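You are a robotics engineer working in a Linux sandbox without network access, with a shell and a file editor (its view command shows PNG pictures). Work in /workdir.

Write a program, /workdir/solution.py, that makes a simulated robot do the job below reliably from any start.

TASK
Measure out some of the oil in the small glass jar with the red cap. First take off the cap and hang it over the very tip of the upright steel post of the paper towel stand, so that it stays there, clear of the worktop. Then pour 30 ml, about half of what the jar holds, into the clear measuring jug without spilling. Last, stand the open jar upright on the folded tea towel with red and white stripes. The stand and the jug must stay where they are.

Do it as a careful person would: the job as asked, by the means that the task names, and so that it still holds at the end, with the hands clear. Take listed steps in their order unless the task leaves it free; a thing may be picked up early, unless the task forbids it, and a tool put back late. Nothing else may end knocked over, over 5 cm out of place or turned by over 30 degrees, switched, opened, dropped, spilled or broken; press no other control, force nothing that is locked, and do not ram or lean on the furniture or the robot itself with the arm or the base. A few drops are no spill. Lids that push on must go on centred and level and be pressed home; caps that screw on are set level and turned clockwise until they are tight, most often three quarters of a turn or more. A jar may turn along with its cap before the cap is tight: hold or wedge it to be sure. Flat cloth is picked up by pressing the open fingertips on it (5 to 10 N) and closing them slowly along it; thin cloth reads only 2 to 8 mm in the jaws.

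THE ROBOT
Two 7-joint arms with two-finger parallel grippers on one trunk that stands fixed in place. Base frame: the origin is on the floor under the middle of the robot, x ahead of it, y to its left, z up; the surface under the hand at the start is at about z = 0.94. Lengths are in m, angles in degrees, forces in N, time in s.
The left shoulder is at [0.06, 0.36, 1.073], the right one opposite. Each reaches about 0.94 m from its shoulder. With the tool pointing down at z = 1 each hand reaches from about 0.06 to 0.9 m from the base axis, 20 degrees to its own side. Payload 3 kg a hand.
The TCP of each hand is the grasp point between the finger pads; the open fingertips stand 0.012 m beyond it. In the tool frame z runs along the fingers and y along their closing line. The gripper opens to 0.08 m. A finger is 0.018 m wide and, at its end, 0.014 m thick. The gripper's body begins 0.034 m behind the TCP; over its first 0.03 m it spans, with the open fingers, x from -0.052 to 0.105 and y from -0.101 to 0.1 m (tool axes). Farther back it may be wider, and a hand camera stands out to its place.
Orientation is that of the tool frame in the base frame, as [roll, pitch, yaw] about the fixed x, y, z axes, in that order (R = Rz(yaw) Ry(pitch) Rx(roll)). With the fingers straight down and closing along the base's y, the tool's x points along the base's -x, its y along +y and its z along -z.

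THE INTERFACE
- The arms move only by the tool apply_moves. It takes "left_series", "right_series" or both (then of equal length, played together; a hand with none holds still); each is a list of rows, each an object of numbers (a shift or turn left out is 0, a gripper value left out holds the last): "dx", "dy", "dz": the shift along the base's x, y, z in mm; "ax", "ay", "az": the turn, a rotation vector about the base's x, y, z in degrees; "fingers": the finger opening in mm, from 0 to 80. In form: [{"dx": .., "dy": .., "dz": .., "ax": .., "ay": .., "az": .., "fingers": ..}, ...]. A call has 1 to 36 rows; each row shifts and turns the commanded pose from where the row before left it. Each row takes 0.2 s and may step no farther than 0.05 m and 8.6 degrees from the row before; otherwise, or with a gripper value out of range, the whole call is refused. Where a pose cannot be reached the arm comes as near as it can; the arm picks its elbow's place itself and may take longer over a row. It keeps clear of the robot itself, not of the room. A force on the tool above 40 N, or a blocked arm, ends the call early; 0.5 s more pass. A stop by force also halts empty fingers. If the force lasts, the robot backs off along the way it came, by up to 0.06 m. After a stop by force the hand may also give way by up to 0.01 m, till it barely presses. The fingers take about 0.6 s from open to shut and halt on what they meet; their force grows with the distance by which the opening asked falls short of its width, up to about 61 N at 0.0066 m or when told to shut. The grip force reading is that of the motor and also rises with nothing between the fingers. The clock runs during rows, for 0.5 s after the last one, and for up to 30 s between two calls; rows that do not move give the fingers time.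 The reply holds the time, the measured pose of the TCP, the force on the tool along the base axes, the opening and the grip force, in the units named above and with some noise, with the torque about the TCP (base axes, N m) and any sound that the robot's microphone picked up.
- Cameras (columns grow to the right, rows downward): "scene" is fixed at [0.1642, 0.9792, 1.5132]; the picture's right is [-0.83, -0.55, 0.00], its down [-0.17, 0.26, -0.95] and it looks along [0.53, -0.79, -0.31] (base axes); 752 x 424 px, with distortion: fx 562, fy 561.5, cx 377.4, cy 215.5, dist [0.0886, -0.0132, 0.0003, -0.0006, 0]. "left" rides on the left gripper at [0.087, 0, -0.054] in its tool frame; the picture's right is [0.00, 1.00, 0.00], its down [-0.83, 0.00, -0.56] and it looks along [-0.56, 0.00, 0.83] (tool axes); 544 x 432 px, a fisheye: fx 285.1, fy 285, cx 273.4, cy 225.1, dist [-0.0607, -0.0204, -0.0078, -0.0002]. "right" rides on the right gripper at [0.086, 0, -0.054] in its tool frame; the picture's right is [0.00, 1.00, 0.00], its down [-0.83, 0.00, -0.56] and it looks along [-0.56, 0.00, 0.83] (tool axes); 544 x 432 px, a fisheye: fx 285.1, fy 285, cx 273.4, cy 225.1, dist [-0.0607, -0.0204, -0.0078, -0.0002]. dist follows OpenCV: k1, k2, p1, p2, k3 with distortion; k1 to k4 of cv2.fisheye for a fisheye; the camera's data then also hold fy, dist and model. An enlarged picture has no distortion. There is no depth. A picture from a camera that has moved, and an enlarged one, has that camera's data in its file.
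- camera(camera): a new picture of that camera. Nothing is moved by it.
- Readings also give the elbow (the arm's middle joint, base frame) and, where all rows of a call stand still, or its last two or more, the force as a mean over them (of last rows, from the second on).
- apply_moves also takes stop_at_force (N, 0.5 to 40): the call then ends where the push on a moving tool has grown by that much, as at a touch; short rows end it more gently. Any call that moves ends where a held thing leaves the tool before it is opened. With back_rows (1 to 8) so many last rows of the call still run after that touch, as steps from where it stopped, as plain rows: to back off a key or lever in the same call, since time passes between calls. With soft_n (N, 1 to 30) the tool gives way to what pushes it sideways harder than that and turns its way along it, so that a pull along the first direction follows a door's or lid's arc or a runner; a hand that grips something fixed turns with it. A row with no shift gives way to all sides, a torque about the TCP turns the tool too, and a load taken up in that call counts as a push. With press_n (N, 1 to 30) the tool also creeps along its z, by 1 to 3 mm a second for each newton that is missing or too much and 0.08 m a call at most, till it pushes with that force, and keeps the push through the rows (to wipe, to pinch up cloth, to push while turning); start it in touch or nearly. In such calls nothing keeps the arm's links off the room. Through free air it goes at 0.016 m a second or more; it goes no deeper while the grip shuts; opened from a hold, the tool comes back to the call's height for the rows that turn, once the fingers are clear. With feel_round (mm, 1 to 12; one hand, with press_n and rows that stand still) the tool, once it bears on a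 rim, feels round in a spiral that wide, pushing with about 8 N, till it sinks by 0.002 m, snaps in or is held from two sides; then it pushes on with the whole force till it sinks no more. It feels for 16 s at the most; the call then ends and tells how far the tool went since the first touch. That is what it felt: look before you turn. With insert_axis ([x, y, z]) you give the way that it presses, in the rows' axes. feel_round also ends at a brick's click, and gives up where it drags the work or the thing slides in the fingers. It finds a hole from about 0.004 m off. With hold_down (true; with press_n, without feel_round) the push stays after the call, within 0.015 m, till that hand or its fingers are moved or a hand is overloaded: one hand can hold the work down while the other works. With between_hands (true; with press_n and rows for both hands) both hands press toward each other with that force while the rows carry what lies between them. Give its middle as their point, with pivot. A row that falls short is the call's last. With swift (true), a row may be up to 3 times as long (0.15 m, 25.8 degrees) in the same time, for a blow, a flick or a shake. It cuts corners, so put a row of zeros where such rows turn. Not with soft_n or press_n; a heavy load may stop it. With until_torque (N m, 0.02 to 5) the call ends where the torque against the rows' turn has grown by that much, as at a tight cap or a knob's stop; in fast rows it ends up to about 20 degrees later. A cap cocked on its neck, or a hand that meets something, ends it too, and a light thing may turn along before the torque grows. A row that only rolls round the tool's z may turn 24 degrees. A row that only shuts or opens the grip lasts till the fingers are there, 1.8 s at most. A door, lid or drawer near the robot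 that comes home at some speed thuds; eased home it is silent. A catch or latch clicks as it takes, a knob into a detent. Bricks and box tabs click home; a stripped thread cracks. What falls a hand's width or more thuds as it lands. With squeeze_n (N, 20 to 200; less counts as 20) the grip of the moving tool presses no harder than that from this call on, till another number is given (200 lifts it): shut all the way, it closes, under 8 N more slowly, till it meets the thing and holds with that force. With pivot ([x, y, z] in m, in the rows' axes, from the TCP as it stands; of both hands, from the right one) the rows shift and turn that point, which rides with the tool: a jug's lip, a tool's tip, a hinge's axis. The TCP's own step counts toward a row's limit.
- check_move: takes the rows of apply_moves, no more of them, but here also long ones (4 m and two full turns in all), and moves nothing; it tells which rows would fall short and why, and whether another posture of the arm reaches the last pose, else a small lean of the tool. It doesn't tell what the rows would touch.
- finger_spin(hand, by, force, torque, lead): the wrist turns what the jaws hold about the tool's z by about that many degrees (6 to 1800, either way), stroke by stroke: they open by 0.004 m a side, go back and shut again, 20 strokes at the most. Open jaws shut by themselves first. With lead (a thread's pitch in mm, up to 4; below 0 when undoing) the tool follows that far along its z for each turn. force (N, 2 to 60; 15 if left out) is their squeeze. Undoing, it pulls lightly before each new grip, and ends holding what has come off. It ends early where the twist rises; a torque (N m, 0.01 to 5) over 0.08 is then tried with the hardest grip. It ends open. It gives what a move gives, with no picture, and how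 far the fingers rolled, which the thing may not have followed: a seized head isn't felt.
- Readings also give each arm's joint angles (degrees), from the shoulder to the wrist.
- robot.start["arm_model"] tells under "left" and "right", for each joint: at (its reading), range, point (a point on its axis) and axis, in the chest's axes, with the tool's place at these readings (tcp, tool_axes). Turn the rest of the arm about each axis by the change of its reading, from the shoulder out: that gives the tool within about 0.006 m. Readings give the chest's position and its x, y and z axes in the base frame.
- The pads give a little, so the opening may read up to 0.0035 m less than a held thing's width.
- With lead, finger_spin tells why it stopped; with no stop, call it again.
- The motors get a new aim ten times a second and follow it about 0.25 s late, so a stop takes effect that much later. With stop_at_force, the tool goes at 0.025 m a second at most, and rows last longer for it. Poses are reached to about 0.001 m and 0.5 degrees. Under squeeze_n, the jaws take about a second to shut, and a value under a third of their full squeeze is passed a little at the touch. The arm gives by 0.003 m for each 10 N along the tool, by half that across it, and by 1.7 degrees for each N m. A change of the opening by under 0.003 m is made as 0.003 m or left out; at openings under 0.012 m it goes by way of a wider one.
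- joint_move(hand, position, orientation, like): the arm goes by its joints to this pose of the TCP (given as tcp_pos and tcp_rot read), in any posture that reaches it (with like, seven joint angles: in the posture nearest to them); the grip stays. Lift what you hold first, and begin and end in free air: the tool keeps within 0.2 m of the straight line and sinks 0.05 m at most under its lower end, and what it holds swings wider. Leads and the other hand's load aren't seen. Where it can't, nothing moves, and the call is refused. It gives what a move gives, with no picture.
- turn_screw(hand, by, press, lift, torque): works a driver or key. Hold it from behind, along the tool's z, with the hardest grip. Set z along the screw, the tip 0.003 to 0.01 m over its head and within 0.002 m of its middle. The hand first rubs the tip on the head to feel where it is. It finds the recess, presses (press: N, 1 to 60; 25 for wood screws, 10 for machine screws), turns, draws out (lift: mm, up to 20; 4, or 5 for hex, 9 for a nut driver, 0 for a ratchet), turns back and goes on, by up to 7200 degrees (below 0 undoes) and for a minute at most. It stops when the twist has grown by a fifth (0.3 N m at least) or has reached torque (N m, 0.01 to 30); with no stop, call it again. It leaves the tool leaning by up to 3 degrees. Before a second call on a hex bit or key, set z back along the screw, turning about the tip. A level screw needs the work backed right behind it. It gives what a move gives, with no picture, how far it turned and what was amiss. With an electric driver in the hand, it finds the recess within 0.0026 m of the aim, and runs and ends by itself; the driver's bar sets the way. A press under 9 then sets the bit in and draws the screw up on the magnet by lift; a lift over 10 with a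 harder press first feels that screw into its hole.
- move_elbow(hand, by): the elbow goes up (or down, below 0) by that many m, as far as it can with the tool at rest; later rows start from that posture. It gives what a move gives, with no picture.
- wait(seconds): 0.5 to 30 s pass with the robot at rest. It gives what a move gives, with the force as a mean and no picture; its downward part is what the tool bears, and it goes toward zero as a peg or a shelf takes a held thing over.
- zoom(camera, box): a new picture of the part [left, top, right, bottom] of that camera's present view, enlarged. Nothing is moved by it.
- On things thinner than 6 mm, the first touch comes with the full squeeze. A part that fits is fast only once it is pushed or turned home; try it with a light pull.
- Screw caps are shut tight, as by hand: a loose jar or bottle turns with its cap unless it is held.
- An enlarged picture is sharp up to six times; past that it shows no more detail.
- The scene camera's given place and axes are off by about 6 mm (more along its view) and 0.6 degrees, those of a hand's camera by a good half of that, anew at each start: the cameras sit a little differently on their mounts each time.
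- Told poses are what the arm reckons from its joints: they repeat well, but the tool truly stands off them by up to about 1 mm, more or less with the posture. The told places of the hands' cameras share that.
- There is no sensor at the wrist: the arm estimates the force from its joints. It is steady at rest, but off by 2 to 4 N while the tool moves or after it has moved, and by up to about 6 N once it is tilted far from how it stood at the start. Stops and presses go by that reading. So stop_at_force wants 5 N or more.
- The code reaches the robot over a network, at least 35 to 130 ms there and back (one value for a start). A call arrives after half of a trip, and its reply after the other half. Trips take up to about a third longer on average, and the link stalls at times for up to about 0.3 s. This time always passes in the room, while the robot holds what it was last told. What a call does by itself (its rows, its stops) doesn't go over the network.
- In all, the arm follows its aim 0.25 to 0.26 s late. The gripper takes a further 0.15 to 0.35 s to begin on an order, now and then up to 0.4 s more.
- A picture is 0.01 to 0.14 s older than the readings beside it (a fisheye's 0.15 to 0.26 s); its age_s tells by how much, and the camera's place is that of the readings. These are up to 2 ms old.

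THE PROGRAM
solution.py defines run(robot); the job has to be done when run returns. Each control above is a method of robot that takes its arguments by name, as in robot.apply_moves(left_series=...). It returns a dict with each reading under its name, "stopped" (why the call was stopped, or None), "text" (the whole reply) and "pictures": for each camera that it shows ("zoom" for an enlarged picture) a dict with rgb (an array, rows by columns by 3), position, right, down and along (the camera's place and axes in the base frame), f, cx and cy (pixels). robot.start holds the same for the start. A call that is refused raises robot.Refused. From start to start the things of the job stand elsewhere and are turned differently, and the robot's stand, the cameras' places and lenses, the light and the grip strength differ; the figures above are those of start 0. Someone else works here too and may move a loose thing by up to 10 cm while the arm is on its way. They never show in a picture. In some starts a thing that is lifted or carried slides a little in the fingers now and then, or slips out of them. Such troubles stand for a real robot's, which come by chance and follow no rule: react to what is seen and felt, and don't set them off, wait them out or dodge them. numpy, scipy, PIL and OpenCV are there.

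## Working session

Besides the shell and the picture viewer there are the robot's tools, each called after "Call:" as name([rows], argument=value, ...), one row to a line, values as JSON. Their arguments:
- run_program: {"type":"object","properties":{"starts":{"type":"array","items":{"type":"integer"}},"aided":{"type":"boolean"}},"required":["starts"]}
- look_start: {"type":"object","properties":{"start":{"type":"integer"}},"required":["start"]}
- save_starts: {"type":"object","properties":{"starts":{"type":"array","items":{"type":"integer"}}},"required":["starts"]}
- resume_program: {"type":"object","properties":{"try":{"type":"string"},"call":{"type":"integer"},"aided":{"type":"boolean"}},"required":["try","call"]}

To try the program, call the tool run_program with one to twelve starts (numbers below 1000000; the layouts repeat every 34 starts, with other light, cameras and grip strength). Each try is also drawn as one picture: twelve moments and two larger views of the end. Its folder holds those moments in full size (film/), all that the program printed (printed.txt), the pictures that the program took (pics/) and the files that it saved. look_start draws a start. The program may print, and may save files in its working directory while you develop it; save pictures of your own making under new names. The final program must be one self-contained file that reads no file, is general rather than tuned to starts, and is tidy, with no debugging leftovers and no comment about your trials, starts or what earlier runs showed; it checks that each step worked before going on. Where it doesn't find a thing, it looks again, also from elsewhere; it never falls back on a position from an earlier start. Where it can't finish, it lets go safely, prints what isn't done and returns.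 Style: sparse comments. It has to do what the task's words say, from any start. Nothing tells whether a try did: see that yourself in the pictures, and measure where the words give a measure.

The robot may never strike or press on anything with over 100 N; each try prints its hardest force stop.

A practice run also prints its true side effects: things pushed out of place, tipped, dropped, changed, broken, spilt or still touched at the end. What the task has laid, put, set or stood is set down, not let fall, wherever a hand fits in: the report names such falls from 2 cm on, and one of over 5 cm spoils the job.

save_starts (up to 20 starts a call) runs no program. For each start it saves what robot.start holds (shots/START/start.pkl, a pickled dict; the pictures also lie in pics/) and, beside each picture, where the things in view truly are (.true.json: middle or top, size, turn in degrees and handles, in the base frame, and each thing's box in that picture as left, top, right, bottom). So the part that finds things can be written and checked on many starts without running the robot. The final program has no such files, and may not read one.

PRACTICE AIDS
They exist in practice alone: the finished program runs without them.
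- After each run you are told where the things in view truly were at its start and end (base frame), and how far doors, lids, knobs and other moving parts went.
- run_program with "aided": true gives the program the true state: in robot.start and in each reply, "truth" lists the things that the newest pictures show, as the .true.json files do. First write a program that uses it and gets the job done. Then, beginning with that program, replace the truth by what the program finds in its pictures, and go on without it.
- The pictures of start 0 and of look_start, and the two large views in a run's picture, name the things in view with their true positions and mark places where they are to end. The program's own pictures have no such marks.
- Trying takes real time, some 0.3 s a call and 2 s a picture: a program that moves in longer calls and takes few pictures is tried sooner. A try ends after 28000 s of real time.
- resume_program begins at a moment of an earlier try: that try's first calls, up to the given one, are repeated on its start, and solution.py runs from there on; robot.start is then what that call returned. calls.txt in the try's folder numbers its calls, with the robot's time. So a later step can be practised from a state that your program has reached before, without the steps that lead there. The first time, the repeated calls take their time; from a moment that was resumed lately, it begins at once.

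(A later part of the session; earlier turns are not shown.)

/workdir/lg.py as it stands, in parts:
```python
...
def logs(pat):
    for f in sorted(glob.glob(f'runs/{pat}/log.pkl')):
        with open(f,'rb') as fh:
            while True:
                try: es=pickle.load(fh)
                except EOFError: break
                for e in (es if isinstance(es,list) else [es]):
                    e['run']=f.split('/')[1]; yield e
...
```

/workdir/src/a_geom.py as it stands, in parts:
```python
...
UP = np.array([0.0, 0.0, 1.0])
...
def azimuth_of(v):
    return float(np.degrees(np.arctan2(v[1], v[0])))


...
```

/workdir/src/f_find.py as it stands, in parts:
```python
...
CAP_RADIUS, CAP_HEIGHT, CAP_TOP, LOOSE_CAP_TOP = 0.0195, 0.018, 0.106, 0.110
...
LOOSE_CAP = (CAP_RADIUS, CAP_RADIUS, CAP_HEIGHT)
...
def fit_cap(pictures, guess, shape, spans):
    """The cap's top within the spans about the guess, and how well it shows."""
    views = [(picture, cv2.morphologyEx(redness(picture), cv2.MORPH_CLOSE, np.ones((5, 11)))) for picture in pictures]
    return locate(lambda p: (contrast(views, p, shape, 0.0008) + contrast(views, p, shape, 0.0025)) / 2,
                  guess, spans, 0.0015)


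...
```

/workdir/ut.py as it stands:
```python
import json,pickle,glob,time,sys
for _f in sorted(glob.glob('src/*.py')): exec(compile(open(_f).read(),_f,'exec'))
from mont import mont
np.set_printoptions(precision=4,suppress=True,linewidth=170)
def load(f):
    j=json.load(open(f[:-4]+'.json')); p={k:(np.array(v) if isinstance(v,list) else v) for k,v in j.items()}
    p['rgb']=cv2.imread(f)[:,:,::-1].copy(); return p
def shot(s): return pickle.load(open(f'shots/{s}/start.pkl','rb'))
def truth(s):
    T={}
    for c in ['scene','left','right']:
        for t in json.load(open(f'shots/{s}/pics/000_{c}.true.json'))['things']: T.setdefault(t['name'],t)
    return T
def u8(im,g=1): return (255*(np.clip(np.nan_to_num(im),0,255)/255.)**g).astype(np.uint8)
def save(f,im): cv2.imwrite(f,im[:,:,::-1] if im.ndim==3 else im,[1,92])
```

Call:
run_program(starts=[37,38,42,43,48,50,53,32,57,49,6,18], aided=true)

```text
start 37: the program ran to its end; ended at 331 s after 173 calls; force stops 0; side effects: none; picture: runs/015_start37/film.png
truly, at the start (base frame, m): spice jar middle [0.533, -0.196, 0.991], turned -66.0 degrees; lid middle [0.533, -0.196, 1.037], turned -66.0 degrees; paper towel stand middle [0.805, -0.069, 1.097], turned 115.0 degrees; measuring jug middle [0.646, 0.171, 1.012], turned -87.0 degrees; folded tea towel middle [0.905, 0.173, 0.948], turned -179.0 degrees
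truly, at the end (base frame, m): spice jar middle [0.902, 0.181, 1.008], turned -147.0 degrees; lid middle [0.805, -0.068, 1.246], turned 61.0 degrees; paper towel stand middle [0.805, -0.069, 1.097], turned 114.0 degrees; measuring jug middle [0.646, 0.171, 1.012], turned -87.0 degrees; folded tea towel middle [0.906, 0.173, 0.948], turned -179.0 degrees
truly, parts that move: dishwasher program dial turns from 0 (shut) to 240 (open) degrees: 0 at the start, 0 to 0 on the way, 0 at the end
level 50.00
tilt 83.28
level 34.21
tilt 85.54
level 28.81
Poured 28.5 ml.
end 173 time 330.6

start 38: the program ran to its end; ended at 354 s after 176 calls; force stops 0; side effects: none; picture: runs/015_start38/film.png
truly, at the start (base frame, m): spice jar middle [0.517, -0.116, 0.991], turned -54.0 degrees; lid middle [0.517, -0.116, 1.037], turned -54.0 degrees; paper towel stand middle [0.672, -0.192, 1.097], turned 106.0 degrees; measuring jug middle [0.571, 0.119, 1.012], turned 29.0 degrees; folded tea towel middle [0.9, 0.122, 0.948], turned -103.0 degrees
truly, at the end (base frame, m): spice jar middle [0.902, 0.12, 1.008], turned -122.0 degrees; lid middle [0.672, -0.193, 1.246], turned 60.0 degrees; paper towel stand middle [0.672, -0.192, 1.097], turned 106.0 degrees; measuring jug middle [0.571, 0.119, 1.012], turned 30.0 degrees; folded tea towel middle [0.901, 0.122, 0.948], turned -103.0 degrees
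level 50.30
tilt 83.17
level 33.21
tilt 84.96
level 30.21
tilt 85.65
level 27.01
Poured 31.3 ml.
end 176 time 354.0

start 42: the program ran to its end; ended at 333 s after 173 calls; force stops 0; side effects: none; picture: runs/015_start42/film.png
truly, at the start (base frame, m): spice jar middle [0.441, -0.089, 0.991], turned 45.0 degrees; lid middle [0.441, -0.089, 1.037], turned 45.0 degrees; paper towel stand middle [0.671, -0.161, 1.097], turned -81.0 degrees; measuring jug middle [0.632, 0.228, 1.012], turned -95.0 degrees; folded tea towel middle [0.859, 0.184, 0.948], turned 65.0 degrees
truly, at the end (base frame, m): spice jar middle [0.855, 0.182, 1.008], turned -133.0 degrees; lid middle [0.675, -0.16, 1.236], turned 150.0 degrees; paper towel stand middle [0.671, -0.161, 1.097], turned -81.0 degrees; measuring jug middle [0.632, 0.228, 1.012], turned -95.0 degrees; folded tea towel middle [0.859, 0.184, 0.948], turned 65.0 degrees
level 49.80
tilt 83.35
level 33.51
tilt 85.46
level 27.21
Poured 30.4 ml.
end 173 time 333.1

start 43: the program ran to its end; ended at 415 s after 202 calls; force stops 0; side effects: none; picture: runs/015_start43/film.png
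truly, at the start (base frame, m): spice jar middle [0.642, -0.063, 0.991], turned -93.0 degrees; lid middle [0.642, -0.063, 1.037], turned -93.0 degrees; paper towel stand middle [0.813, -0.215, 1.097], turned -46.0 degrees; measuring jug middle [0.665, 0.217, 1.012], turned 12.0 degrees; folded tea towel middle [0.963, 0.245, 0.948], turned -20.0 degrees
truly, at the end (base frame, m): spice jar middle [0.935, 0.256, 1.008], turned -112.0 degrees; lid middle [0.81, -0.219, 1.236], turned -29.0 degrees; paper towel stand middle [0.813, -0.215, 1.097], turned -46.0 degrees; measuring jug middle [0.665, 0.217, 1.012], turned 12.0 degrees; folded tea towel middle [0.964, 0.244, 0.948], turned -20.0 degrees
trouble at call 88 the cap did not go over the tip
level 51.00
tilt 82.91
level 34.21
tilt 84.81
level 29.21
Poured 29.3 ml.
end 202 time 415.2

start 48: the program ran to its end; ended at 352 s after 171 calls; force stops 0; side effects: none; picture: runs/015_start48/film.png
truly, at the start (base frame, m): spice jar middle [0.556, -0.219, 0.991], turned 135.0 degrees; lid middle [0.556, -0.219, 1.037], turned 135.0 degrees; paper towel stand middle [0.718, -0.165, 1.097], turned -96.0 degrees; measuring jug middle [0.525, 0.083, 1.012], turned 79.0 degrees; folded tea towel middle [0.95, 0.264, 0.948], turned -142.0 degrees
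truly, at the end (base frame, m): spice jar middle [0.949, 0.256, 1.008], turned -104.0 degrees; lid middle [0.718, -0.167, 1.246], turned 104.0 degrees; paper towel stand middle [0.718, -0.165, 1.097], turned -96.0 degrees; measuring jug middle [0.525, 0.083, 1.012], turned 79.0 degrees; folded tea towel middle [0.95, 0.264, 0.948], turned -142.0 degrees
level 49.70
tilt 83.39
level 34.01
tilt 85.73
level 29.31
tilt 86.35
level 27.61
Poured 29.7 ml.
end 171 time 352.2

start 50: the program ran to its end; ended at 291 s after 143 calls; force stops 0; side effects: none; picture: runs/015_start50/film.png
truly, at the start (base frame, m): spice jar middle [0.597, -0.275, 0.991], turned 144.0 degrees; lid middle [0.597, -0.275, 1.037], turned 144.0 degrees; paper towel stand middle [0.821, -0.234, 1.097], turned -3.0 degrees; measuring jug middle [0.589, 0.151, 1.012], turned -104.0 degrees; folded tea towel middle [0.96, 0.265, 0.948], turned -71.0 degrees
truly, at the end (base frame, m): spice jar middle [0.948, 0.261, 1.008], turned -72.0 degrees; lid middle [0.821, -0.239, 1.236], turned 64.0 degrees; paper towel stand middle [0.821, -0.234, 1.097], turned -3.0 degrees; measuring jug middle [0.589, 0.151, 1.012], turned -104.0 degrees; folded tea towel middle [0.961, 0.265, 0.948], turned -71.0 degrees
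truly, parts that move: dishwasher program dial turns from 0 (shut) to 240 (open) degrees: 0 at the start, 0 to 0 on the way, 0 at the end
level 50.10
tilt 83.24
level 34.11
tilt 85.43
level 28.51
Poured 29.1 ml.
end 143 time 290.5

start 53: the program ran to its end; ended at 338 s after 173 calls; force stops 1, the hardest at 40 N; side effects: none; picture: runs/015_start53/film.png
truly, at the start (base frame, m): spice jar middle [0.532, 0.021, 0.991], turned -10.0 degrees; lid middle [0.532, 0.021, 1.037], turned -10.0 degrees; paper towel stand middle [0.598, 0.406, 1.097], turned 129.0 degrees; measuring jug middle [0.388, 0.489, 1.012], turned 118.0 degrees; folded tea towel middle [0.486, 0.791, 0.948], turned 96.0 degrees
truly, at the end (base frame, m): spice jar middle [0.485, 0.789, 1.008], turned -27.0 degrees; lid middle [0.598, 0.406, 1.246], turned -114.0 degrees; paper towel stand middle [0.598, 0.406, 1.097], turned 129.0 degrees; measuring jug middle [0.388, 0.489, 1.012], turned 118.0 degrees; folded tea towel middle [0.487, 0.791, 0.948], turned 96.0 degrees; drinking glass middle [0.691, 0.012, 1.022], turned -135.0 degrees
truly, parts that move: dishwasher program dial turns from 0 (shut) to 240 (open) degrees: 0 at the start, 0 to 0 on the way, 0 at the end
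level 49.80
tilt 83.35
level 31.91
tilt 84.87
level 28.21
Poured 29.1 ml.
end 173 time 337.9

start 32: the program ran to its end; ended at 311 s after 156 calls; force stops 0; side effects: none; picture: runs/015_start32/film.png
truly, at the start (base frame, m): spice jar middle [0.718, -0.264, 0.991], turned 135.0 degrees; lid middle [0.718, -0.264, 1.037], turned 135.0 degrees; paper towel stand middle [0.892, -0.011, 1.097], turned -69.0 degrees; measuring jug middle [0.623, -0.056, 1.012], turned -66.0 degrees; folded tea towel middle [0.737, 0.258, 0.948], turned -156.0 degrees
truly, at the end (base frame, m): spice jar middle [0.732, 0.251, 1.008], turned -131.0 degrees; lid middle [0.888, -0.013, 1.236], turned 57.0 degrees; paper towel stand middle [0.892, -0.011, 1.097], turned -69.0 degrees; measuring jug middle [0.623, -0.056, 1.012], turned -66.0 degrees; folded tea towel middle [0.737, 0.258, 0.948], turned -156.0 degrees
level 49.50
tilt 83.46
level 32.61
tilt 85.39
level 28.21
Poured 28.7 ml.
end 156 time 311.2

start 57: the program ran to its end; ended at 347 s after 175 calls; force stops 0; side effects: none; picture: runs/015_start57/film.png
truly, at the start (base frame, m): spice jar middle [0.483, 0.026, 0.991], turned -93.0 degrees; lid middle [0.483, 0.026, 1.037], turned -93.0 degrees; paper towel stand middle [0.792, -0.054, 1.097], turned 133.0 degrees; measuring jug middle [0.686, 0.167, 1.012], turned 86.0 degrees; folded tea towel middle [0.883, 0.314, 0.948], turned -95.0 degrees
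truly, at the end (base frame, m): spice jar middle [0.884, 0.311, 1.008], turned -89.0 degrees; lid middle [0.789, -0.057, 1.236], turned 127.0 degrees; paper towel stand middle [0.792, -0.054, 1.097], turned 133.0 degrees; measuring jug middle [0.686, 0.167, 1.012], turned 86.0 degrees; folded tea towel middle [0.884, 0.314, 0.948], turned -95.0 degrees
level 50.10
tilt 83.24
level 32.71
tilt 84.92
level 29.01
tilt 85.25
level 27.51
Poured 30.4 ml.
end 175 time 347.2

start 49: the program ran to its end; ended at 303 s after 150 calls; force stops 0; side effects: none; picture: runs/015_start49/film.png
truly, at the start (base frame, m): spice jar middle [0.463, 0.0, 0.991], turned 5.0 degrees; lid middle [0.463, 0.0, 1.037], turned 5.0 degrees; paper towel stand middle [0.636, 0.025, 1.097], turned -111.0 degrees; measuring jug middle [0.591, 0.236, 1.012], turned 38.0 degrees; folded tea towel middle [0.867, 0.291, 0.948], turned -130.0 degrees
truly, at the end (base frame, m): spice jar middle [0.865, 0.296, 1.008], turned -124.0 degrees; lid middle [0.64, 0.023, 1.236], turned -147.0 degrees; paper towel stand middle [0.636, 0.025, 1.097], turned -111.0 degrees; measuring jug middle [0.591, 0.236, 1.012], turned 38.0 degrees; folded tea towel middle [0.867, 0.291, 0.948], turned -130.0 degrees; drinking glass middle [0.447, -0.38, 1.022], turned 180.0 degrees; drinking glass middle [0.447, -0.47, 1.023], turned 180.0 degrees
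truly, parts that move: dishwasher program dial turns from 0 (shut) to 240 (open) degrees: 0 at the start, 0 to 0 on the way, 0 at the end
level 50.10
tilt 83.24
level 34.61
tilt 85.62
level 27.81
Poured 30.0 ml.
end 150 time 302.5

start 6: the program ran to its end; ended at 344 s after 170 calls; force stops 0; side effects: none; picture: runs/015_start6/film.png
truly, at the start (base frame, m): spice jar middle [0.543, 0.214, 0.991], turned -39.0 degrees; lid middle [0.543, 0.214, 1.037], turned -39.0 degrees; paper towel stand middle [0.621, 0.501, 1.097], turned -154.0 degrees; measuring jug middle [0.306, 0.588, 1.012], turned 21.0 degrees; folded tea towel middle [0.532, 0.88, 0.948], turned 177.0 degrees
truly, at the end (base frame, m): spice jar middle [0.524, 0.876, 1.008], turned -93.0 degrees; lid middle [0.621, 0.501, 1.246], turned -122.0 degrees; paper towel stand middle [0.621, 0.501, 1.097], turned -154.0 degrees; measuring jug middle [0.306, 0.588, 1.012], turned 21.0 degrees; folded tea towel middle [0.532, 0.88, 0.948], turned 177.0 degrees; drinking glass middle [0.69, 0.083, 1.022], turned -135.0 degrees
truly, parts that move: dishwasher program dial turns from 0 (shut) to 240 (open) degrees: 0 at the start, 0 to 0 on the way, 0 at the end
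level 51.10
tilt 82.88
level 36.51
tilt 85.58
level 29.11
Poured 29.6 ml.
end 170 time 343.5

start 18: the program ran to its end; ended at 307 s after 148 calls; force stops 0; side effects: none; picture: runs/015_start18/film.png
truly, at the start (base frame, m): spice jar middle [0.576, -0.144, 0.991], turned 115.0 degrees; lid middle [0.576, -0.144, 1.037], turned 115.0 degrees; paper towel stand middle [0.829, -0.043, 1.097], turned 6.0 degrees; measuring jug middle [0.726, 0.298, 1.012], turned -71.0 degrees; folded tea towel middle [0.978, 0.268, 0.948], turned 113.0 degrees
truly, at the end (base frame, m): spice jar middle [0.925, 0.303, 1.008], turned -140.0 degrees; lid middle [0.828, -0.043, 1.246], turned 63.0 degrees; paper towel stand middle [0.829, -0.043, 1.097], turned 6.0 degrees; measuring jug middle [0.726, 0.298, 1.012], turned -71.0 degrees; folded tea towel middle [0.979, 0.268, 0.948], turned 113.0 degrees; drinking glass middle [0.547, -0.38, 1.022], turned 180.0 degrees
truly, parts that move: dishwasher program dial turns from 0 (shut) to 240 (open) degrees: 0 at the start, 0 to 0 on the way, 0 at the end
level 50.10
tilt 83.24
level 33.81
tilt 85.32
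level 28.31
Poured 29.3 ml.
end 148 time 306.5
```

```bash
cd /workdir; cat t6.py; cat lg.py; python3 t6.py 2>&1 | tail -30; grep -n "40\b.*N\|force" runs/015_start53/dev.txt | head
```

```text
exec(open('tv.py').read())
import collections
runs=collections.defaultdict(list)
for e in logs('01[12]_*'):
    if 'hang_cap' in e['tag']: runs[e['run']].append(e)
for r,es in runs.items():
    posts=[e for e in es if 'see_post' in e['tag']][-3:]
    if len(posts)<3: continue
    last=es[-1]; tip=last['know']['tip']; p=last['pic']
    patch = spread(tip - 0.008 * UP, np.array([0.012 * sideways(p, tip), 0.008 * UP]), 0.001)
    red=np.nan_to_num(sample(p, patch[None], redness(p))).mean()
    q=posts[1]['pic']; patch = spread(tip - 0.008 * UP, np.array([0.012 * sideways(q, tip), 0.008 * UP]), 0.001)
    red0=np.nan_to_num(sample(q, patch[None], redness(q))).mean()
    t,loop,fit=fit_post([e['pic'] for e in posts],posts[0]['know']['tip'])
    az=azimuth_of(posts[0]['pose'][posts[0]['hand']][1][:,2])
    T=last['T']
    print(r,'red %.2f (bare %.2f)'%(red,red0),'loop %.0f true yaw %.0f az %.0f across %.2f'%(loop,T['paper towel stand']['yaw'],az,abs(np.sin(np.radians(az-loop)))),'fit %.2f'%fit,'lid',T['lid']['centre'],T['lid']['tilt'],flush=True)
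exec(open('ut.py').read())
def logs(pat):
    for f in sorted(glob.glob(f'runs/{pat}/log.pkl')):
        with open(f,'rb') as fh:
            while True:
                try: es=pickle.load(fh)
                except EOFError: break
                for e in (es if isinstance(es,list) else [es]):
                    e['run']=f.split('/')[1]; yield e
def sheet(es,cols=5,scale=.7,out='v/a.jpg',draw=None):
    ims=[]
    for e in es:
        im=np.ascontiguousarray((e['im'] if 'im' in e else e['pic']['rgb'])[::-1,::-1,::-1]); 
        cv2.putText(im,'%s %s %s %s'%(e['run'].replace('start',''),e['n'],e['tag'].split('/')[-1],e.get('note','')),(3,20),0,.7,(0,255,255),2); ims.append(im)
    cv2.imwrite(out,mont(ims,cols,scale),[1,90])
if __name__=='__main__':
    tags=sys.argv[2].split(',') if sys.argv[2:] and sys.argv[2]!='all' else None
    sheet([e for e in logs(sys.argv[1]) if not tags or any(t==str(e['n']) if t.isdigit() else t in e['tag'] for t in tags)],int(sys.argv[3]) if sys.argv[3:] else 5,float(sys.argv[4]) if sys.argv[4:] else .7)
011_start34 red 0.91 (bare 0.01) loop 149 true yaw 150 az 19 across 0.77 fit 0.78 lid [0.634, -0.162, 1.246] 8
011_start36 red 0.89 (bare 0.00) loop 83 true yaw 82 az 16 across 0.92 fit 0.75 lid [0.721, -0.17, 1.246] 7
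011_start39 red 0.94 (bare 0.03) loop 14 true yaw 14 az 61 across 0.74 fit 0.81 lid [0.66, 0.004, 1.247] 4
011_start40 red 0.95 (bare 0.00) loop 26 true yaw -154 az 14 across 0.20 fit 0.76 lid [0.62, 0.501, 1.246] 7
012_start38 red 1.00 (bare 0.00) loop 104 true yaw 106 az 15 across 1.00 fit 0.66 lid [0.668, -0.194, 1.236] 60
012_start42 red 1.00 (bare 0.01) loop 101 true yaw -81 az 18 across 0.99 fit 0.67 lid [0.667, -0.162, 1.236] 60
012_start43 red 0.98 (bare 0.01) loop 133 true yaw -46 az 11 across 0.85 fit 0.79 lid [0.81, -0.218, 1.236] 60
012_start44 red 0.93 (bare 0.00) loop 101 true yaw 101 az 78 across 0.40 fit 0.73 lid [0.616, -0.002, 1.247] 4
012_start45 red 0.94 (bare 0.00) loop 31 true yaw -149 az 14 across 0.30 fit 0.75 lid [0.799, -0.187, 1.246] 11
012_start47 red 0.99 (bare 0.00) loop 91 true yaw -89 az 42 across 0.76 fit 0.79 lid [0.785, 0.008, 1.246] 7
012_start52 red 0.93 (bare 0.02) loop 5 true yaw 6 az 22 across 0.30 fit 0.76 lid [0.827, -0.044, 1.246] 7
012_start58 red 0.96 (bare 0.01) loop 169 true yaw -11 az 23 across 0.56 fit 0.68 lid [0.787, -0.054, 1.246] 11
012_start63 red 0.96 (bare 0.01) loop 168 true yaw -11 az 16 across 0.46 fit 0.68 lid [0.834, -0.132, 1.246] 11
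51:44 attempt/open_jar/unscrew/feel apply 114.8 left [0.3995, -0.0004, 1.3684] F [0.0, -0.1, 0.0] w 0.0381 0.0451 stopped in row 12 (left hand): the force on the tool changed by as much as was asked; the commanded pose now lies on the row's line, as far along as the tool got 
91:87 attempt/hang/hang_cap/feel apply 179.5 left [0.599, 0.4058, 1.2495] F [0.6, -1.1, 0.9] w 0.0385 0.0448 stopped in row 18 (left hand): the force on the tool changed by as much as was asked; the commanded pose now lies on the row's line, as far along as the tool got 
176:167 attempt/stand/stand_jar/touch_down/feel apply 329.9 left [0.4864, 0.7897, 1.0549] F [0.4, -1.4, 2.4] w 0.0322 0.0799 stopped in row 18 (left hand): the force on the tool passed its limit at 40 N (the readings are from after the stop); the commanded pose is now the measured one 
```

```bash
cd /workdir; for s in 42 43 50 37; do echo == $s; grep -n "hang" runs/015_start$s/dev.txt | cut -c1-260 | sed -n '1,200p' | grep -v "reach/\|joint" | tail -22;  grep -n "fit_post" runs/015_start$s/dev.txt; done
```

```text
== 42
84:75 attempt/hang/take_cap/shift/slide apply 157.1 right [0.4004, -0.0005, 1.4081] F [-0.5, -0.1, -4.0] w 0.0442 0.0384  
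85:76 attempt/hang/take_cap/back_off/shift/slide apply 158.6 right [0.3998, -0.0496, 1.4429] F [-0.4, 0.3, -4.6] w 0.0442 0.0384  
88:79 attempt/hang/hang_cap/see_post/see_post/slide apply 163.3 right [0.596, -0.1456, 1.2845] F [-2.2, -1.1, -0.6] w 0.0442 0.0384  
89:81   PIC attempt/hang/hang_cap/see_post/see_post right {'left': [0.3999, -0.0003, 1.265], 'right': [0.5956, -0.1454, 1.273]} TRUE foot [0.399, -0.003, 1.2645] 0 -166.0 cap [0.593, -0.147, 1.29] 0
90:82 attempt/hang/hang_cap/see_post/see_post/slide apply 165.5 right [0.6069, -0.1788, 1.284] F [-2.1, 0.4, -0.5] w 0.0442 0.0384  
91:84   PIC attempt/hang/hang_cap/see_post/see_post right {'left': [0.3999, -0.0003, 1.265], 'right': [0.6066, -0.1786, 1.273]} TRUE foot [0.399, -0.003, 1.2645] 0 -166.0 cap [0.604, -0.179, 1.289] 0
92:85 attempt/hang/hang_cap/see_post/see_post/slide apply 167.7 right [0.6173, -0.2115, 1.2843] F [-2.4, 0.9, -1.0] w 0.0442 0.0384  
93:87   PIC attempt/hang/hang_cap/see_post/see_post right {'left': [0.3999, -0.0003, 1.265], 'right': [0.6176, -0.2118, 1.273]} TRUE foot [0.399, -0.003, 1.2645] 0 -166.0 cap [0.615, -0.212, 1.289] 0
98:91 attempt/hang/hang_cap/see_post/see_post/slide apply 179.7 right [0.6391, -0.2229, 1.2844] F [0.3, 0.7, -4.2] w 0.044 0.0384  
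99:93   PIC attempt/hang/hang_cap/see_post/see_post right {'left': [0.3999, -0.0003, 1.265], 'right': [0.6393, -0.2227, 1.2729]} TRUE foot [0.399, -0.003, 1.2645] 0 -166.0 cap [0.639, -0.226, 1.289] 1
100:94 attempt/hang/hang_cap/see_post/see_post/slide apply 181.9 right [0.6743, -0.2211, 1.2835] F [0.7, -0.1, -3.7] w 0.044 0.0384  
101:96   PIC attempt/hang/hang_cap/see_post/see_post right {'left': [0.3999, -0.0003, 1.265], 'right': [0.6742, -0.2209, 1.2729]} TRUE foot [0.399, -0.003, 1.2645] 0 -166.0 cap [0.674, -0.224, 1.289] 1
102:97 attempt/hang/hang_cap/see_post/see_post/slide apply 184.2 right [0.7095, -0.2193, 1.2843] F [0.4, -0.3, -4.6] w 0.044 0.0384  
103:99   PIC attempt/hang/hang_cap/see_post/see_post right {'left': [0.3999, -0.0003, 1.265], 'right': [0.7092, -0.219, 1.2729]} TRUE foot [0.399, -0.003, 1.2645] 0 -166.0 cap [0.709, -0.222, 1.289] 1
105:100   PIC attempt/hang/hang_cap/see_cap right {'left': [0.3999, -0.0003, 1.265], 'right': [0.7092, -0.219, 1.2729]} TRUE foot [0.399, -0.003, 1.2645] 0 -166.0 cap [0.709, -0.222, 1.289] 1
107:101 attempt/hang/hang_cap/shift/slide apply 191.8 right [0.6715, -0.1589, 1.2791] F [-0.7, 0.1, -5.1] w 0.044 0.0384  
108:102 attempt/hang/hang_cap/feel apply 195.9 right [0.6719, -0.1594, 1.2506] F [-0.5, -1.3, -3.8] w 0.044 0.0384 stopped in row 18 (right hand): the force on the tool changed by as much as was asked; the commanded pose now lies on the row's line, as far alon
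109:103 attempt/hang/hang_cap/let_go/grip apply 197.7 right [0.672, -0.1594, 1.2506] F [-0.4, -1.1, -4.3] w 0.044 0.0604  
110:104 attempt/hang/hang_cap/back_off/shift/slide apply 199.4 right [0.6749, -0.2166, 1.291] F [1.5, 1.2, -4.3] w 0.044 0.0604  
111:106   PIC attempt/hang/hang_cap/cap_hangs right {'left': [0.3999, -0.0003, 1.265]} TRUE foot [0.399, -0.003, 1.2635] 0 -166.0 cap [0.675, -0.16, 1.245] 60
112:107 attempt/hang/hang_cap/grip apply 202.3 right [0.6749, -0.2165, 1.2909] F [1.7, 1.1, -4.0] w 0.044 0.08  
178:167 attempt/stand/stand_jar/touch_down/feel apply 326.1 left [0.8547, 0.1833, 1.0522] F [2.6, 2.3, 0.8] w 0.0338 0.08 stopped in row 19 (left hand): the force on the tool changed by as much as was asked; the commanded pose now lies on the row's line, as fa
94:      fit_post ([0.671, -0.161, 1.2539] 100.8475 0.6823) (4.8s)
104:      fit_post ([0.6719, -0.1598, 1.2542] 99.2343 0.7272) (4.7s)
== 43
103:97 attempt/hang/take_cap/show_jar/slide apply 215.9 left [0.4002, -0.0026, 1.3039] F [3.4, 0.0, -3.7] w 0.0443 0.0698  
106:101   PIC attempt/hang/take_cap/see_cap right {'left': [0.4, 0.0, 1.265]} TRUE foot [0.4, -0.003, 1.2635] 1 -165.0 cap [0.4, -0.004, 1.373] 1
111:106   PIC attempt/hang/take_cap/see_cap right {'left': [0.4, 0.0, 1.265]} TRUE foot [0.4, -0.003, 1.2635] 1 -165.0 cap [0.4, -0.004, 1.373] 1
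113:107 attempt/hang/take_cap/approach/slide apply 228.8 right [0.3972, -0.0377, 1.3899] F [-4.1, 0.8, -1.9] w 0.0443 0.0698  
114:108 attempt/hang/take_cap/approach/feel apply 231.6 right [0.3973, -0.0046, 1.367] F [-2.4, 0.0, 0.1] w 0.0443 0.0698  
115:109 attempt/hang/take_cap/shut_on/grip apply 234.4 right [0.3983, -0.0052, 1.3674] F [0.4, -0.2, 0.2] w 0.0443 0.0381  
116:110 attempt/hang/take_cap/shift/slide apply 237.6 right [0.3972, -0.0054, 1.4064] F [-2.9, 1.7, -2.9] w 0.0443 0.0381  
117:111 attempt/hang/take_cap/back_off/shift/slide apply 239.2 right [0.3974, -0.0543, 1.4417] F [-1.8, 1.7, -1.1] w 0.0443 0.0381  
122:116 attempt/hang/hang_cap/see_post/see_post/slide apply 247.5 right [0.7802, -0.1534, 1.2832] F [3.8, 5.7, 0.7] w 0.0443 0.0381  
123:118   PIC attempt/hang/hang_cap/see_post/see_post right {'left': [0.3974, -0.0055, 1.2648], 'right': [0.7807, -0.1532, 1.2725]} TRUE foot [0.401, -0.003, 1.2635] 1 -165.0 cap [0.781, -0.153, 1.29] 1
124:119 attempt/hang/hang_cap/see_post/see_post/slide apply 249.9 right [0.7606, -0.1819, 1.283] F [3.7, 5.4, 0.8] w 0.0443 0.0381  
125:121   PIC attempt/hang/hang_cap/see_post/see_post right {'left': [0.3974, -0.0055, 1.2648], 'right': [0.7611, -0.1822, 1.2725]} TRUE foot [0.4, -0.003, 1.2635] 1 -165.0 cap [0.761, -0.182, 1.289] 1
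126:122 attempt/hang/hang_cap/see_post/see_post/slide apply 252.4 right [0.7413, -0.2109, 1.2831] F [4.8, 4.4, 0.5] w 0.0443 0.0381  
127:124   PIC attempt/hang/hang_cap/see_post/see_post right {'left': [0.3974, -0.0055, 1.2648], 'right': [0.7414, -0.2112, 1.2725]} TRUE foot [0.4, -0.003, 1.2635] 1 -165.0 cap [0.742, -0.211, 1.289] 1
129:125   PIC attempt/hang/hang_cap/see_cap right {'left': [0.3974, -0.0055, 1.2648], 'right': [0.7414, -0.2112, 1.2725]} TRUE foot [0.4, -0.003, 1.2635] 1 -165.0 cap [0.742, -0.211, 1.289] 1
131:126 attempt/hang/hang_cap/shift/slide apply 260.5 right [0.8107, -0.2151, 1.2784] F [4.6, 3.9, 0.8] w 0.0443 0.0381  
132:127 attempt/hang/hang_cap/feel apply 264.8 right [0.8107, -0.2156, 1.2494] F [3.5, 5.0, 1.4] w 0.0443 0.0381 stopped in row 19 (right hand): the force on the tool changed by as much as was asked; the commanded pose now lies on the row's line, as far along 
133:128 attempt/hang/hang_cap/let_go/grip apply 266.6 right [0.8108, -0.2156, 1.2494] F [3.4, 4.9, 0.8] w 0.0443 0.0601  
134:129 attempt/hang/hang_cap/back_off/shift/slide apply 268.5 right [0.7629, -0.1836, 1.29] F [4.5, 5.3, 0.8] w 0.0443 0.0601  
135:131   PIC attempt/hang/hang_cap/cap_hangs right {'left': [0.3974, -0.0055, 1.2648]} TRUE foot [0.4, -0.003, 1.2635] 1 -165.0 cap [0.81, -0.219, 1.245] 60
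136:132 attempt/hang/hang_cap/grip apply 271.6 right [0.7632, -0.1837, 1.2896] F [4.6, 5.5, 0.8] w 0.0443 0.08  
206:196 attempt/stand/stand_jar/touch_down/feel apply 407.1 left [0.9398, 0.2542, 1.0533] F [3.2, -1.4, 1.1] w 0.0319 0.08 stopped in row 20 (left hand): the force on the tool changed by as much as was asked; the commanded pose now lies on the row's line, as f
78:      fit_post ([0.8119, -0.2165, 1.254] 133.1562 0.7883) (5.1s)
88:      fit_post ([0.8107, -0.2159, 1.2535] 133.2195 0.7687) (4.9s)
128:      fit_post ([0.8108, -0.2159, 1.2535] 133.0734 0.7731) (5.0s)
== 50
50:43 attempt/hang/take_cap/show_jar/slide apply 109.6 left [0.3999, -0.0014, 1.3059] F [-0.7, -2.5, -1.4] w 0.045 0.0701  
52:46   PIC attempt/hang/take_cap/see_cap right {'left': [0.4, 0.0, 1.265]} TRUE foot [0.4, 0.001, 1.2645] 0 -156.0 cap [0.4, 0.001, 1.374] 0
57:51   PIC attempt/hang/take_cap/see_cap right {'left': [0.4, 0.0, 1.265]} TRUE foot [0.401, 0.001, 1.2645] 0 -156.0 cap [0.401, 0.001, 1.374] 0
59:52 attempt/hang/take_cap/approach/slide apply 119.3 right [0.4006, -0.0311, 1.3904] F [0.8, -0.3, -0.4] w 0.045 0.0701  
60:53 attempt/hang/take_cap/approach/feel apply 122.1 right [0.4006, 0.0014, 1.3673] F [2.3, -1.2, -0.1] w 0.045 0.0701  
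61:54 attempt/hang/take_cap/shut_on/grip apply 125.2 right [0.4007, 0.0013, 1.3673] F [2.5, -1.3, 0.3] w 0.045 0.0381  
62:55 attempt/hang/take_cap/shift/slide apply 128.4 right [0.4011, 0.0009, 1.4076] F [1.3, -0.3, -0.8] w 0.045 0.0381  
63:56 attempt/hang/take_cap/back_off/shift/slide apply 129.9 right [0.4003, -0.0483, 1.4423] F [0.7, -0.2, -1.7] w 0.045 0.0381  
66:59 attempt/hang/hang_cap/see_post/see_post/slide apply 134.7 right [0.7613, -0.2092, 1.284] F [-0.3, 1.7, -0.8] w 0.045 0.0381  
67:61   PIC attempt/hang/hang_cap/see_post/see_post right {'left': [0.4006, 0.0008, 1.265], 'right': [0.7611, -0.2089, 1.273]} TRUE foot [0.401, 0.001, 1.2645] 0 -156.0 cap [0.761, -0.21, 1.291] 0
68:62 attempt/hang/hang_cap/see_post/see_post/slide apply 136.9 right [0.767, -0.2435, 1.2836] F [-0.3, 1.1, -1.2] w 0.045 0.0381  
69:64   PIC attempt/hang/hang_cap/see_post/see_post right {'left': [0.4006, 0.0008, 1.265], 'right': [0.7668, -0.2435, 1.273]} TRUE foot [0.401, 0.001, 1.2645] 0 -156.0 cap [0.767, -0.244, 1.29] 0
70:65 attempt/hang/hang_cap/see_post/see_post/slide apply 139.2 right [0.7724, -0.278, 1.284] F [0.1, 1.8, -1.5] w 0.045 0.0381  
71:67   PIC attempt/hang/hang_cap/see_post/see_post right {'left': [0.4006, 0.0008, 1.265], 'right': [0.7725, -0.278, 1.273]} TRUE foot [0.401, 0.001, 1.2645] 0 -156.0 cap [0.772, -0.278, 1.291] 0
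73:68   PIC attempt/hang/hang_cap/see_cap right {'left': [0.4006, 0.0008, 1.265], 'right': [0.7725, -0.278, 1.273]} TRUE foot [0.401, 0.001, 1.2645] 0 -156.0 cap [0.772, -0.278, 1.291] 0
75:69 attempt/hang/hang_cap/shift/slide apply 147.0 right [0.8203, -0.2349, 1.2784] F [0.5, 0.6, -1.0] w 0.045 0.0381  
76:70 attempt/hang/hang_cap/feel apply 151.4 right [0.8201, -0.2354, 1.2493] F [0.3, 0.4, -0.6] w 0.045 0.0381 stopped in row 19 (right hand): the force on the tool changed by as much as was asked; the commanded pose now lies on the row's line, as far along as
77:71 attempt/hang/hang_cap/let_go/grip apply 153.1 right [0.8201, -0.2354, 1.2493] F [0.2, 0.7, -1.0] w 0.045 0.0601  
78:72 attempt/hang/hang_cap/back_off/shift/slide apply 154.9 right [0.7638, -0.2443, 1.2888] F [1.6, 1.4, -1.4] w 0.045 0.0601  
79:74   PIC attempt/hang/hang_cap/cap_hangs right {'left': [0.4006, 0.0008, 1.265]} TRUE foot [0.4, 0.001, 1.2645] 0 -156.0 cap [0.821, -0.239, 1.245] 60
80:75 attempt/hang/hang_cap/grip apply 157.7 right [0.764, -0.2442, 1.2888] F [1.6, 1.4, -1.5] w 0.045 0.08  
148:137 attempt/stand/stand_jar/touch_down/feel apply 282.9 left [0.9501, 0.2614, 1.0526] F [-0.9, -0.7, 1.1] w 0.0325 0.0797 stopped in row 20 (left hand): the force on the tool changed by as much as was asked; the commanded pose now lies on the row's line, a
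72:      fit_post ([0.8203, -0.235, 1.2537] 177.5559 0.7458) (5.3s)
== 37
80:71 attempt/hang/take_cap/back_off/shift/slide apply 152.1 right [0.4023, -0.0478, 1.4434] F [-0.9, 2.2, -1.9] w 0.0447 0.0385  
83:74 attempt/hang/hang_cap/see_post/see_post/slide apply 156.7 right [0.7385, -0.0603, 1.2839] F [-1.2, 2.2, -1.8] w 0.0447 0.0385  
84:76   PIC attempt/hang/hang_cap/see_post/see_post right {'left': [0.4025, 0.0012, 1.265], 'right': [0.7384, -0.0602, 1.273]} TRUE foot [0.4, -0.001, 1.2655] 0 169.0 cap [0.737, -0.061, 1.29] 1
85:77 attempt/hang/hang_cap/see_post/see_post/slide apply 159.1 right [0.7512, -0.0932, 1.284] F [-0.9, 2.7, -2.5] w 0.0447 0.0385  
86:79   PIC attempt/hang/hang_cap/see_post/see_post right {'left': [0.4025, 0.0012, 1.265], 'right': [0.7511, -0.0928, 1.273]} TRUE foot [0.4, -0.001, 1.2655] 0 169.0 cap [0.749, -0.094, 1.29] 1
87:80 attempt/hang/hang_cap/see_post/see_post/slide apply 161.4 right [0.7637, -0.125, 1.284] F [-2.7, 5.0, -2.4] w 0.0447 0.0385  
88:82   PIC attempt/hang/hang_cap/see_post/see_post right {'left': [0.4025, 0.0012, 1.265], 'right': [0.7637, -0.1254, 1.273]} TRUE foot [0.4, -0.001, 1.2655] 0 169.0 cap [0.762, -0.126, 1.29] 1
93:86 attempt/hang/hang_cap/see_post/see_post/slide apply 173.8 right [0.7512, -0.0242, 1.2839] F [-1.8, 1.8, -1.0] w 0.0447 0.0385  
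94:88   PIC attempt/hang/hang_cap/see_post/see_post right {'left': [0.4025, 0.0012, 1.265], 'right': [0.7515, -0.024, 1.2729]} TRUE foot [0.4, -0.001, 1.2655] 0 169.0 cap [0.749, -0.024, 1.29] 1
95:89 attempt/hang/hang_cap/see_post/see_post/slide apply 176.1 right [0.7464, -0.0591, 1.2836] F [-1.2, 1.8, -1.2] w 0.0447 0.0385  
96:91   PIC attempt/hang/hang_cap/see_post/see_post right {'left': [0.4025, 0.0012, 1.265], 'right': [0.7463, -0.0586, 1.2729]} TRUE foot [0.4, -0.001, 1.2655] 0 169.0 cap [0.744, -0.059, 1.29] 1
97:92 attempt/hang/hang_cap/see_post/see_post/slide apply 178.4 right [0.741, -0.0931, 1.2841] F [-1.3, 0.0, -2.1] w 0.0447 0.0385  
98:94   PIC attempt/hang/hang_cap/see_post/see_post right {'left': [0.4025, 0.0012, 1.265], 'right': [0.7411, -0.0932, 1.2729]} TRUE foot [0.4, -0.001, 1.2655] 0 169.0 cap [0.739, -0.093, 1.29] 1
100:95   PIC attempt/hang/hang_cap/see_cap right {'left': [0.4025, 0.0012, 1.265], 'right': [0.7411, -0.0932, 1.2729]} TRUE foot [0.4, -0.001, 1.2655] 0 169.0 cap [0.739, -0.093, 1.29] 1
102:96 attempt/hang/hang_cap/shift/slide apply 186.6 right [0.8059, -0.068, 1.2786] F [-2.5, 1.0, -2.2] w 0.0447 0.0385  
103:97 attempt/hang/hang_cap/feel apply 190.8 right [0.806, -0.068, 1.2499] F [-2.1, 2.7, -0.4] w 0.0447 0.0385 stopped in row 18 (right hand): the force on the tool changed by as much as was asked; the commanded pose now lies on the row's line, as far along a
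104:98 attempt/hang/hang_cap/let_go/grip apply 192.6 right [0.806, -0.068, 1.2498] F [-2.0, 2.8, -1.1] w 0.0447 0.0594  
105:99 attempt/hang/hang_cap/back_off/shift/slide apply 194.3 right [0.7493, -0.0595, 1.2892] F [-0.3, 2.6, -1.9] w 0.0447 0.0594  
106:101   PIC attempt/hang/hang_cap/cap_hangs right {'left': [0.4025, 0.0012, 1.265]} TRUE foot [0.4, -0.001, 1.2645] 0 169.0 cap [0.805, -0.068, 1.255] 6
107:102 attempt/hang/hang_cap/grip apply 197.2 right [0.7494, -0.0593, 1.2894] F [-0.2, 2.7, -1.8] w 0.0447 0.0794  
177:166 attempt/stand/stand_jar/touch_down/feel apply 321.1 left [0.9031, 0.1814, 1.0612] F [-0.4, 0.8, 1.3] w 0.0317 0.0801 stopped in row 14 (left hand): the force on the tool changed by as much as was asked; the commanded pose now lies on the row's line, as
178:167 attempt/stand/stand_jar/touch_down/feel apply 322.7 left [0.9027, 0.1826, 1.0594] F [-2.4, 1.2, 3.4] w 0.0317 0.0801 stopped in row 5 (left hand): the force on the tool changed by as much as was asked; the commanded pose now lies on the row's line, as 
89:      fit_post ([0.8057, -0.0675, 1.2539] 115.6705 0.7115) (7.4s)
99:      fit_post ([0.8062, -0.0677, 1.254] 114.9746 0.8328) (11.6s)
```

```bash
cd /workdir; cat tv.py; cat > t7.py <<'E'
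exec(open('tv.py').read())
import collections
runs=collections.defaultdict(list)
for e in logs('015_*'):
    if 'hang_cap' in e['tag']: runs[e['run']].append(e)
for r,es in runs.items():
    c=[e for e in es if e['tag'].endswith('hang_cap/see_cap')][-1]; last=es[-1]; h=c['hand']; P,R=c['pose'][h]
    base=P+R@c['held'][h][1]; tip=last['know']['tip']; loop=last['know']['loop']
    guess=base+(CAP_HEIGHT-.002)*UP
    top,fit=fit_cap([c['pic']],guess,LOOSE_CAP,np.array([.008*UP,.005*R[:,1]]))
    top3,fit3=fit_cap([c['pic']],guess,LOOSE_CAP,np.array([.008*UP,.005*R[:,1],.006*np.cross(R[:,1],UP)]))
    T=c['T']; tt=np.array(T['paper towel stand']['centre']); az=azimuth_of(R[:,2]); y=R[:,1]; x=np.cross(y,UP)
    lid=np.array(T['lid']['centre'])
    print(r,'az %4.0f loop %4.0f across %.2f'%(az,loop,abs(np.sin(np.radians(az-loop)))),'tip err lat %.1f dep %.1f'%((tip-tt)@y*1e3,(tip-tt)@x*1e3),'cap seen lat %.1f fit %.2f | 3d lat %.1f dep %.1f'%((top-guess)@y*1e3,fit,(top3-guess)@y*1e3,(top3-guess)@x*1e3),'cap true lat %.1f dep %.1f'%((lid-base)@y*1e3,(lid-base)@x*1e3),'tilt',last['T']['lid']['tilt'],flush=True)
E
python3 t7.py; grep -n "" runs/015_start43/dev.txt | sed -n '86,102p' | cut -c1-250; python3 lg.py "015_start*" hang_cap/see_cap 5 0.7
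```

```text
exec(open('lg.py').read().split("if __name__")[0])
F=pickle.load(open('isl.pkl','rb'))
def startpics(s):
    d=shot(s); pl=Planner(d); P=[]
    B=[pl.balls(h,pl.q[h]) for h in OTHER]; balls=(np.vstack([b[0][0] for b in B]),np.concatenate([b[1] for b in B]))
    return [dict(d['pictures'][h],balls=balls) for h in OTHER]
def isl(s): return (np.array([F[s][0],F[s][1],0]),turn(UP,np.degrees(F[s][2])))
def jugaxis(T):
    c=np.array(T['measuring jug']['centre']); return c-.012*unit((np.array(T['measuring jug']['handles'][0])-c)*[1,1,0])
def mm(v): return np.round(np.array(v)*1000,1)
SHIFT={}
def calib(run):
    if run not in SHIFT:
        ms=[];Rs=[]
        for e in logs(run):
            if e['tag'] in('hover1','hover2') and 'guess' in e:
                ms.append(fit_cap(e['pic'],e['guess'],SHUT_CAP,(.009,.009,.009))[0]); Rs.append(e['pose'][e['hand']][1]); h=e['hand']; true=np.array(e['T']['lid']['centre'])+.009*UP
        A=np.vstack([np.c_[R,-np.eye(3)[:,:2]] for R in Rs[-2:]]); b=np.concatenate([(WORKTOP+CAP_TOP)*UP-m for m in ms[-2:]])
        x=np.linalg.lstsq(A,b,rcond=None)[0]; SHIFT[run]={h:x[:3],OTHER[h]:np.zeros(3)}
        print(run,'shift',mm(x[:3]),'cap err',mm(x[3:]-true[:2]))
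    return SHIFT[run]
def fixed(e):
    p=dict(e['pic']); p['position']=p['position']+e['pose'][e['hand']][1]@calib(e['run'])[e['hand']]; return p
015_start18 az   22 loop    5 across 0.29 tip err lat -0.1 dep 0.2 cap seen lat -1.1 fit 0.71 | 3d lat -1.1 dep 0.8 cap true lat -0.2 dep -0.9 tilt 11
015_start32 az   23 loop  113 across 1.00 tip err lat 0.2 dep -1.7 cap seen lat -0.0 fit 0.83 | 3d lat -0.2 dep -0.6 cap true lat -0.2 dep -2.0 tilt 60
015_start37 az   -9 loop  115 across 0.83 tip err lat 0.9 dep 1.0 cap seen lat 0.8 fit 0.90 | 3d lat 0.5 dep 1.0 cap true lat -0.2 dep -1.9 tilt 6
015_start38 az  -30 loop  106 across 0.70 tip err lat 0.5 dep -0.4 cap seen lat -0.6 fit 0.79 | 3d lat -1.4 dep 3.2 cap true lat -0.4 dep 0.4 tilt 8
015_start42 az   93 loop   99 across 0.11 tip err lat -0.3 dep 1.1 cap seen lat -1.0 fit 0.90 | 3d lat -1.3 dep -1.1 cap true lat 0.5 dep -2.8 tilt 60
015_start43 az  -34 loop  133 across 0.22 tip err lat -2.4 dep -1.3 cap seen lat -2.0 fit 0.74 | 3d lat -1.3 dep 4.2 cap true lat 0.1 dep 0.8 tilt 60
015_start48 az   61 loop   84 across 0.38 tip err lat 0.2 dep 0.3 cap seen lat 0.0 fit 0.83 | 3d lat 0.4 dep -1.6 cap true lat 0.5 dep -2.7 tilt 14
015_start49 az   79 loop   68 across 0.18 tip err lat -1.4 dep 0.1 cap seen lat -1.2 fit 0.89 | 3d lat -1.1 dep -0.7 cap true lat 0.1 dep -1.8 tilt 60
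015_start50 az    9 loop  178 across 0.20 tip err lat -1.2 dep -0.9 cap seen lat -1.0 fit 0.78 | 3d lat -1.6 dep 2.4 cap true lat -0.1 dep -0.5 tilt 60
015_start53 az  -40 loop  130 across 0.18 tip err lat -0.0 dep 0.4 cap seen lat 0.5 fit 0.72 | 3d lat 0.1 dep 1.4 cap true lat 0.6 dep -1.6 tilt 10
015_start57 az    7 loop  133 across 0.81 tip err lat -0.9 dep -2.2 cap seen lat -1.9 fit 0.79 | 3d lat -1.9 dep -0.2 cap true lat -1.5 dep -0.5 tilt 60
015_start6 az   13 loop   26 across 0.21 tip err lat -0.3 dep 0.4 cap seen lat -0.1 fit 0.87 | 3d lat -0.0 dep 1.0 cap true lat -0.6 dep -0.8 tilt 8
86:82 attempt/hang/hang_cap/see_post/see_post/slide apply 172.6 right [0.7422, -0.2117, 1.2831] F [3.9, 6.1, 0.7] w 0.0443 0.0387  
87:84   PIC attempt/hang/hang_cap/see_post/see_post right {'left': [0.4008, 0.001, 1.265], 'right': [0.7426, -0.2117, 1.273]} TRUE foot [0.401, -0.002, 1.2625] 0 -165.0 cap [0.74, -0.209, 1.289] 0
88:      fit_post ([0.8107, -0.2159, 1.2535] 133.2195 0.7687) (4.9s)
89:85   PIC attempt/hang/hang_cap/see_cap right {'left': [0.4008, 0.001, 1.265], 'right': [0.7426, -0.2117, 1.273]} TRUE foot [0.401, -0.002, 1.2625] 0 -165.0 cap [0.74, -0.209, 1.289] 0
90:      fit_cap ([0.7426, -0.2117, 1.2912] 0.7682) (0.0s)
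91:86 attempt/hang/hang_cap/shift/slide apply 180.4 right [0.8103, -0.2162, 1.2779] F [2.5, 5.5, 1.2] w 0.0443 0.0387  
92:87 attempt/hang/hang_cap/feel apply 183.9 right [0.8105, -0.2164, 1.2571] F [5.1, 4.5, 2.8] w 0.0443 0.0387 stopped in row 14 (right hand): the force on the tool changed by as much as was asked; the commanded pose now lies on the row's line, as fa
93:88 attempt/hang/hang_cap/shift/slide apply 185.3 right [0.8104, -0.2157, 1.2968] F [4.5, 5.2, 0.4] w 0.0443 0.0387  
94:DRAW BACK the cap did not go over the tip
95:89 attempt/hang/rest_cap/show_jar/slide apply 186.1 left [0.4012, -0.002, 1.3031] F [3.1, 0.1, -2.2] w 0.0443 0.0387  
96:90 attempt/hang/rest_cap/lower_onto/reach joint 189.4 right [0.462, -0.054, 1.4923] F [3.5, 4.9, -0.9] w 0.0443 0.0387  dq 0
97:91 attempt/hang/rest_cap/lower_onto/reach joint 190.8 right [0.4008, 0.0012, 1.4473] F [-0.1, 2.9, -0.3] w 0.0443 0.0387  dq 1
98:92 attempt/hang/rest_cap/lower_onto/touch_down/slide apply 192.8 right [0.3999, 0.0012, 1.4071] F [1.5, 3.4, -0.1] w 0.0443 0.0387  
99:93 attempt/hang/rest_cap/lower_onto/touch_down/feel apply 197.3 right [0.3998, 0.0004, 1.3763] F [0.7, 4.1, 0.9] w 0.0443 0.0387 stopped in row 20 (right hand): the force on the tool changed by as much as was asked; the commanded pose now lies on 
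100:94 attempt/hang/rest_cap apply 211.7 right [0.403, -0.0029, 1.3633] F [2.3, 4.3, 2.1] w 0.0443 0.0387 stopped in row 2 (right hand): it sank and bears again, or is held from two sides; the commanded pose is now the measured one 
101:95 attempt/hang/rest_cap/let_go/grip apply 213.5 right [0.4038, -0.0039, 1.3626] F [2.7, 2.3, 1.2] w 0.0443 0.0694  
102:96 attempt/hang/rest_cap/back_off/shift/slide apply 215.1 right [0.3583, -0.024, 1.397] F [0.8, 4.0, -0.6] w 0.0443 0.0698  
```

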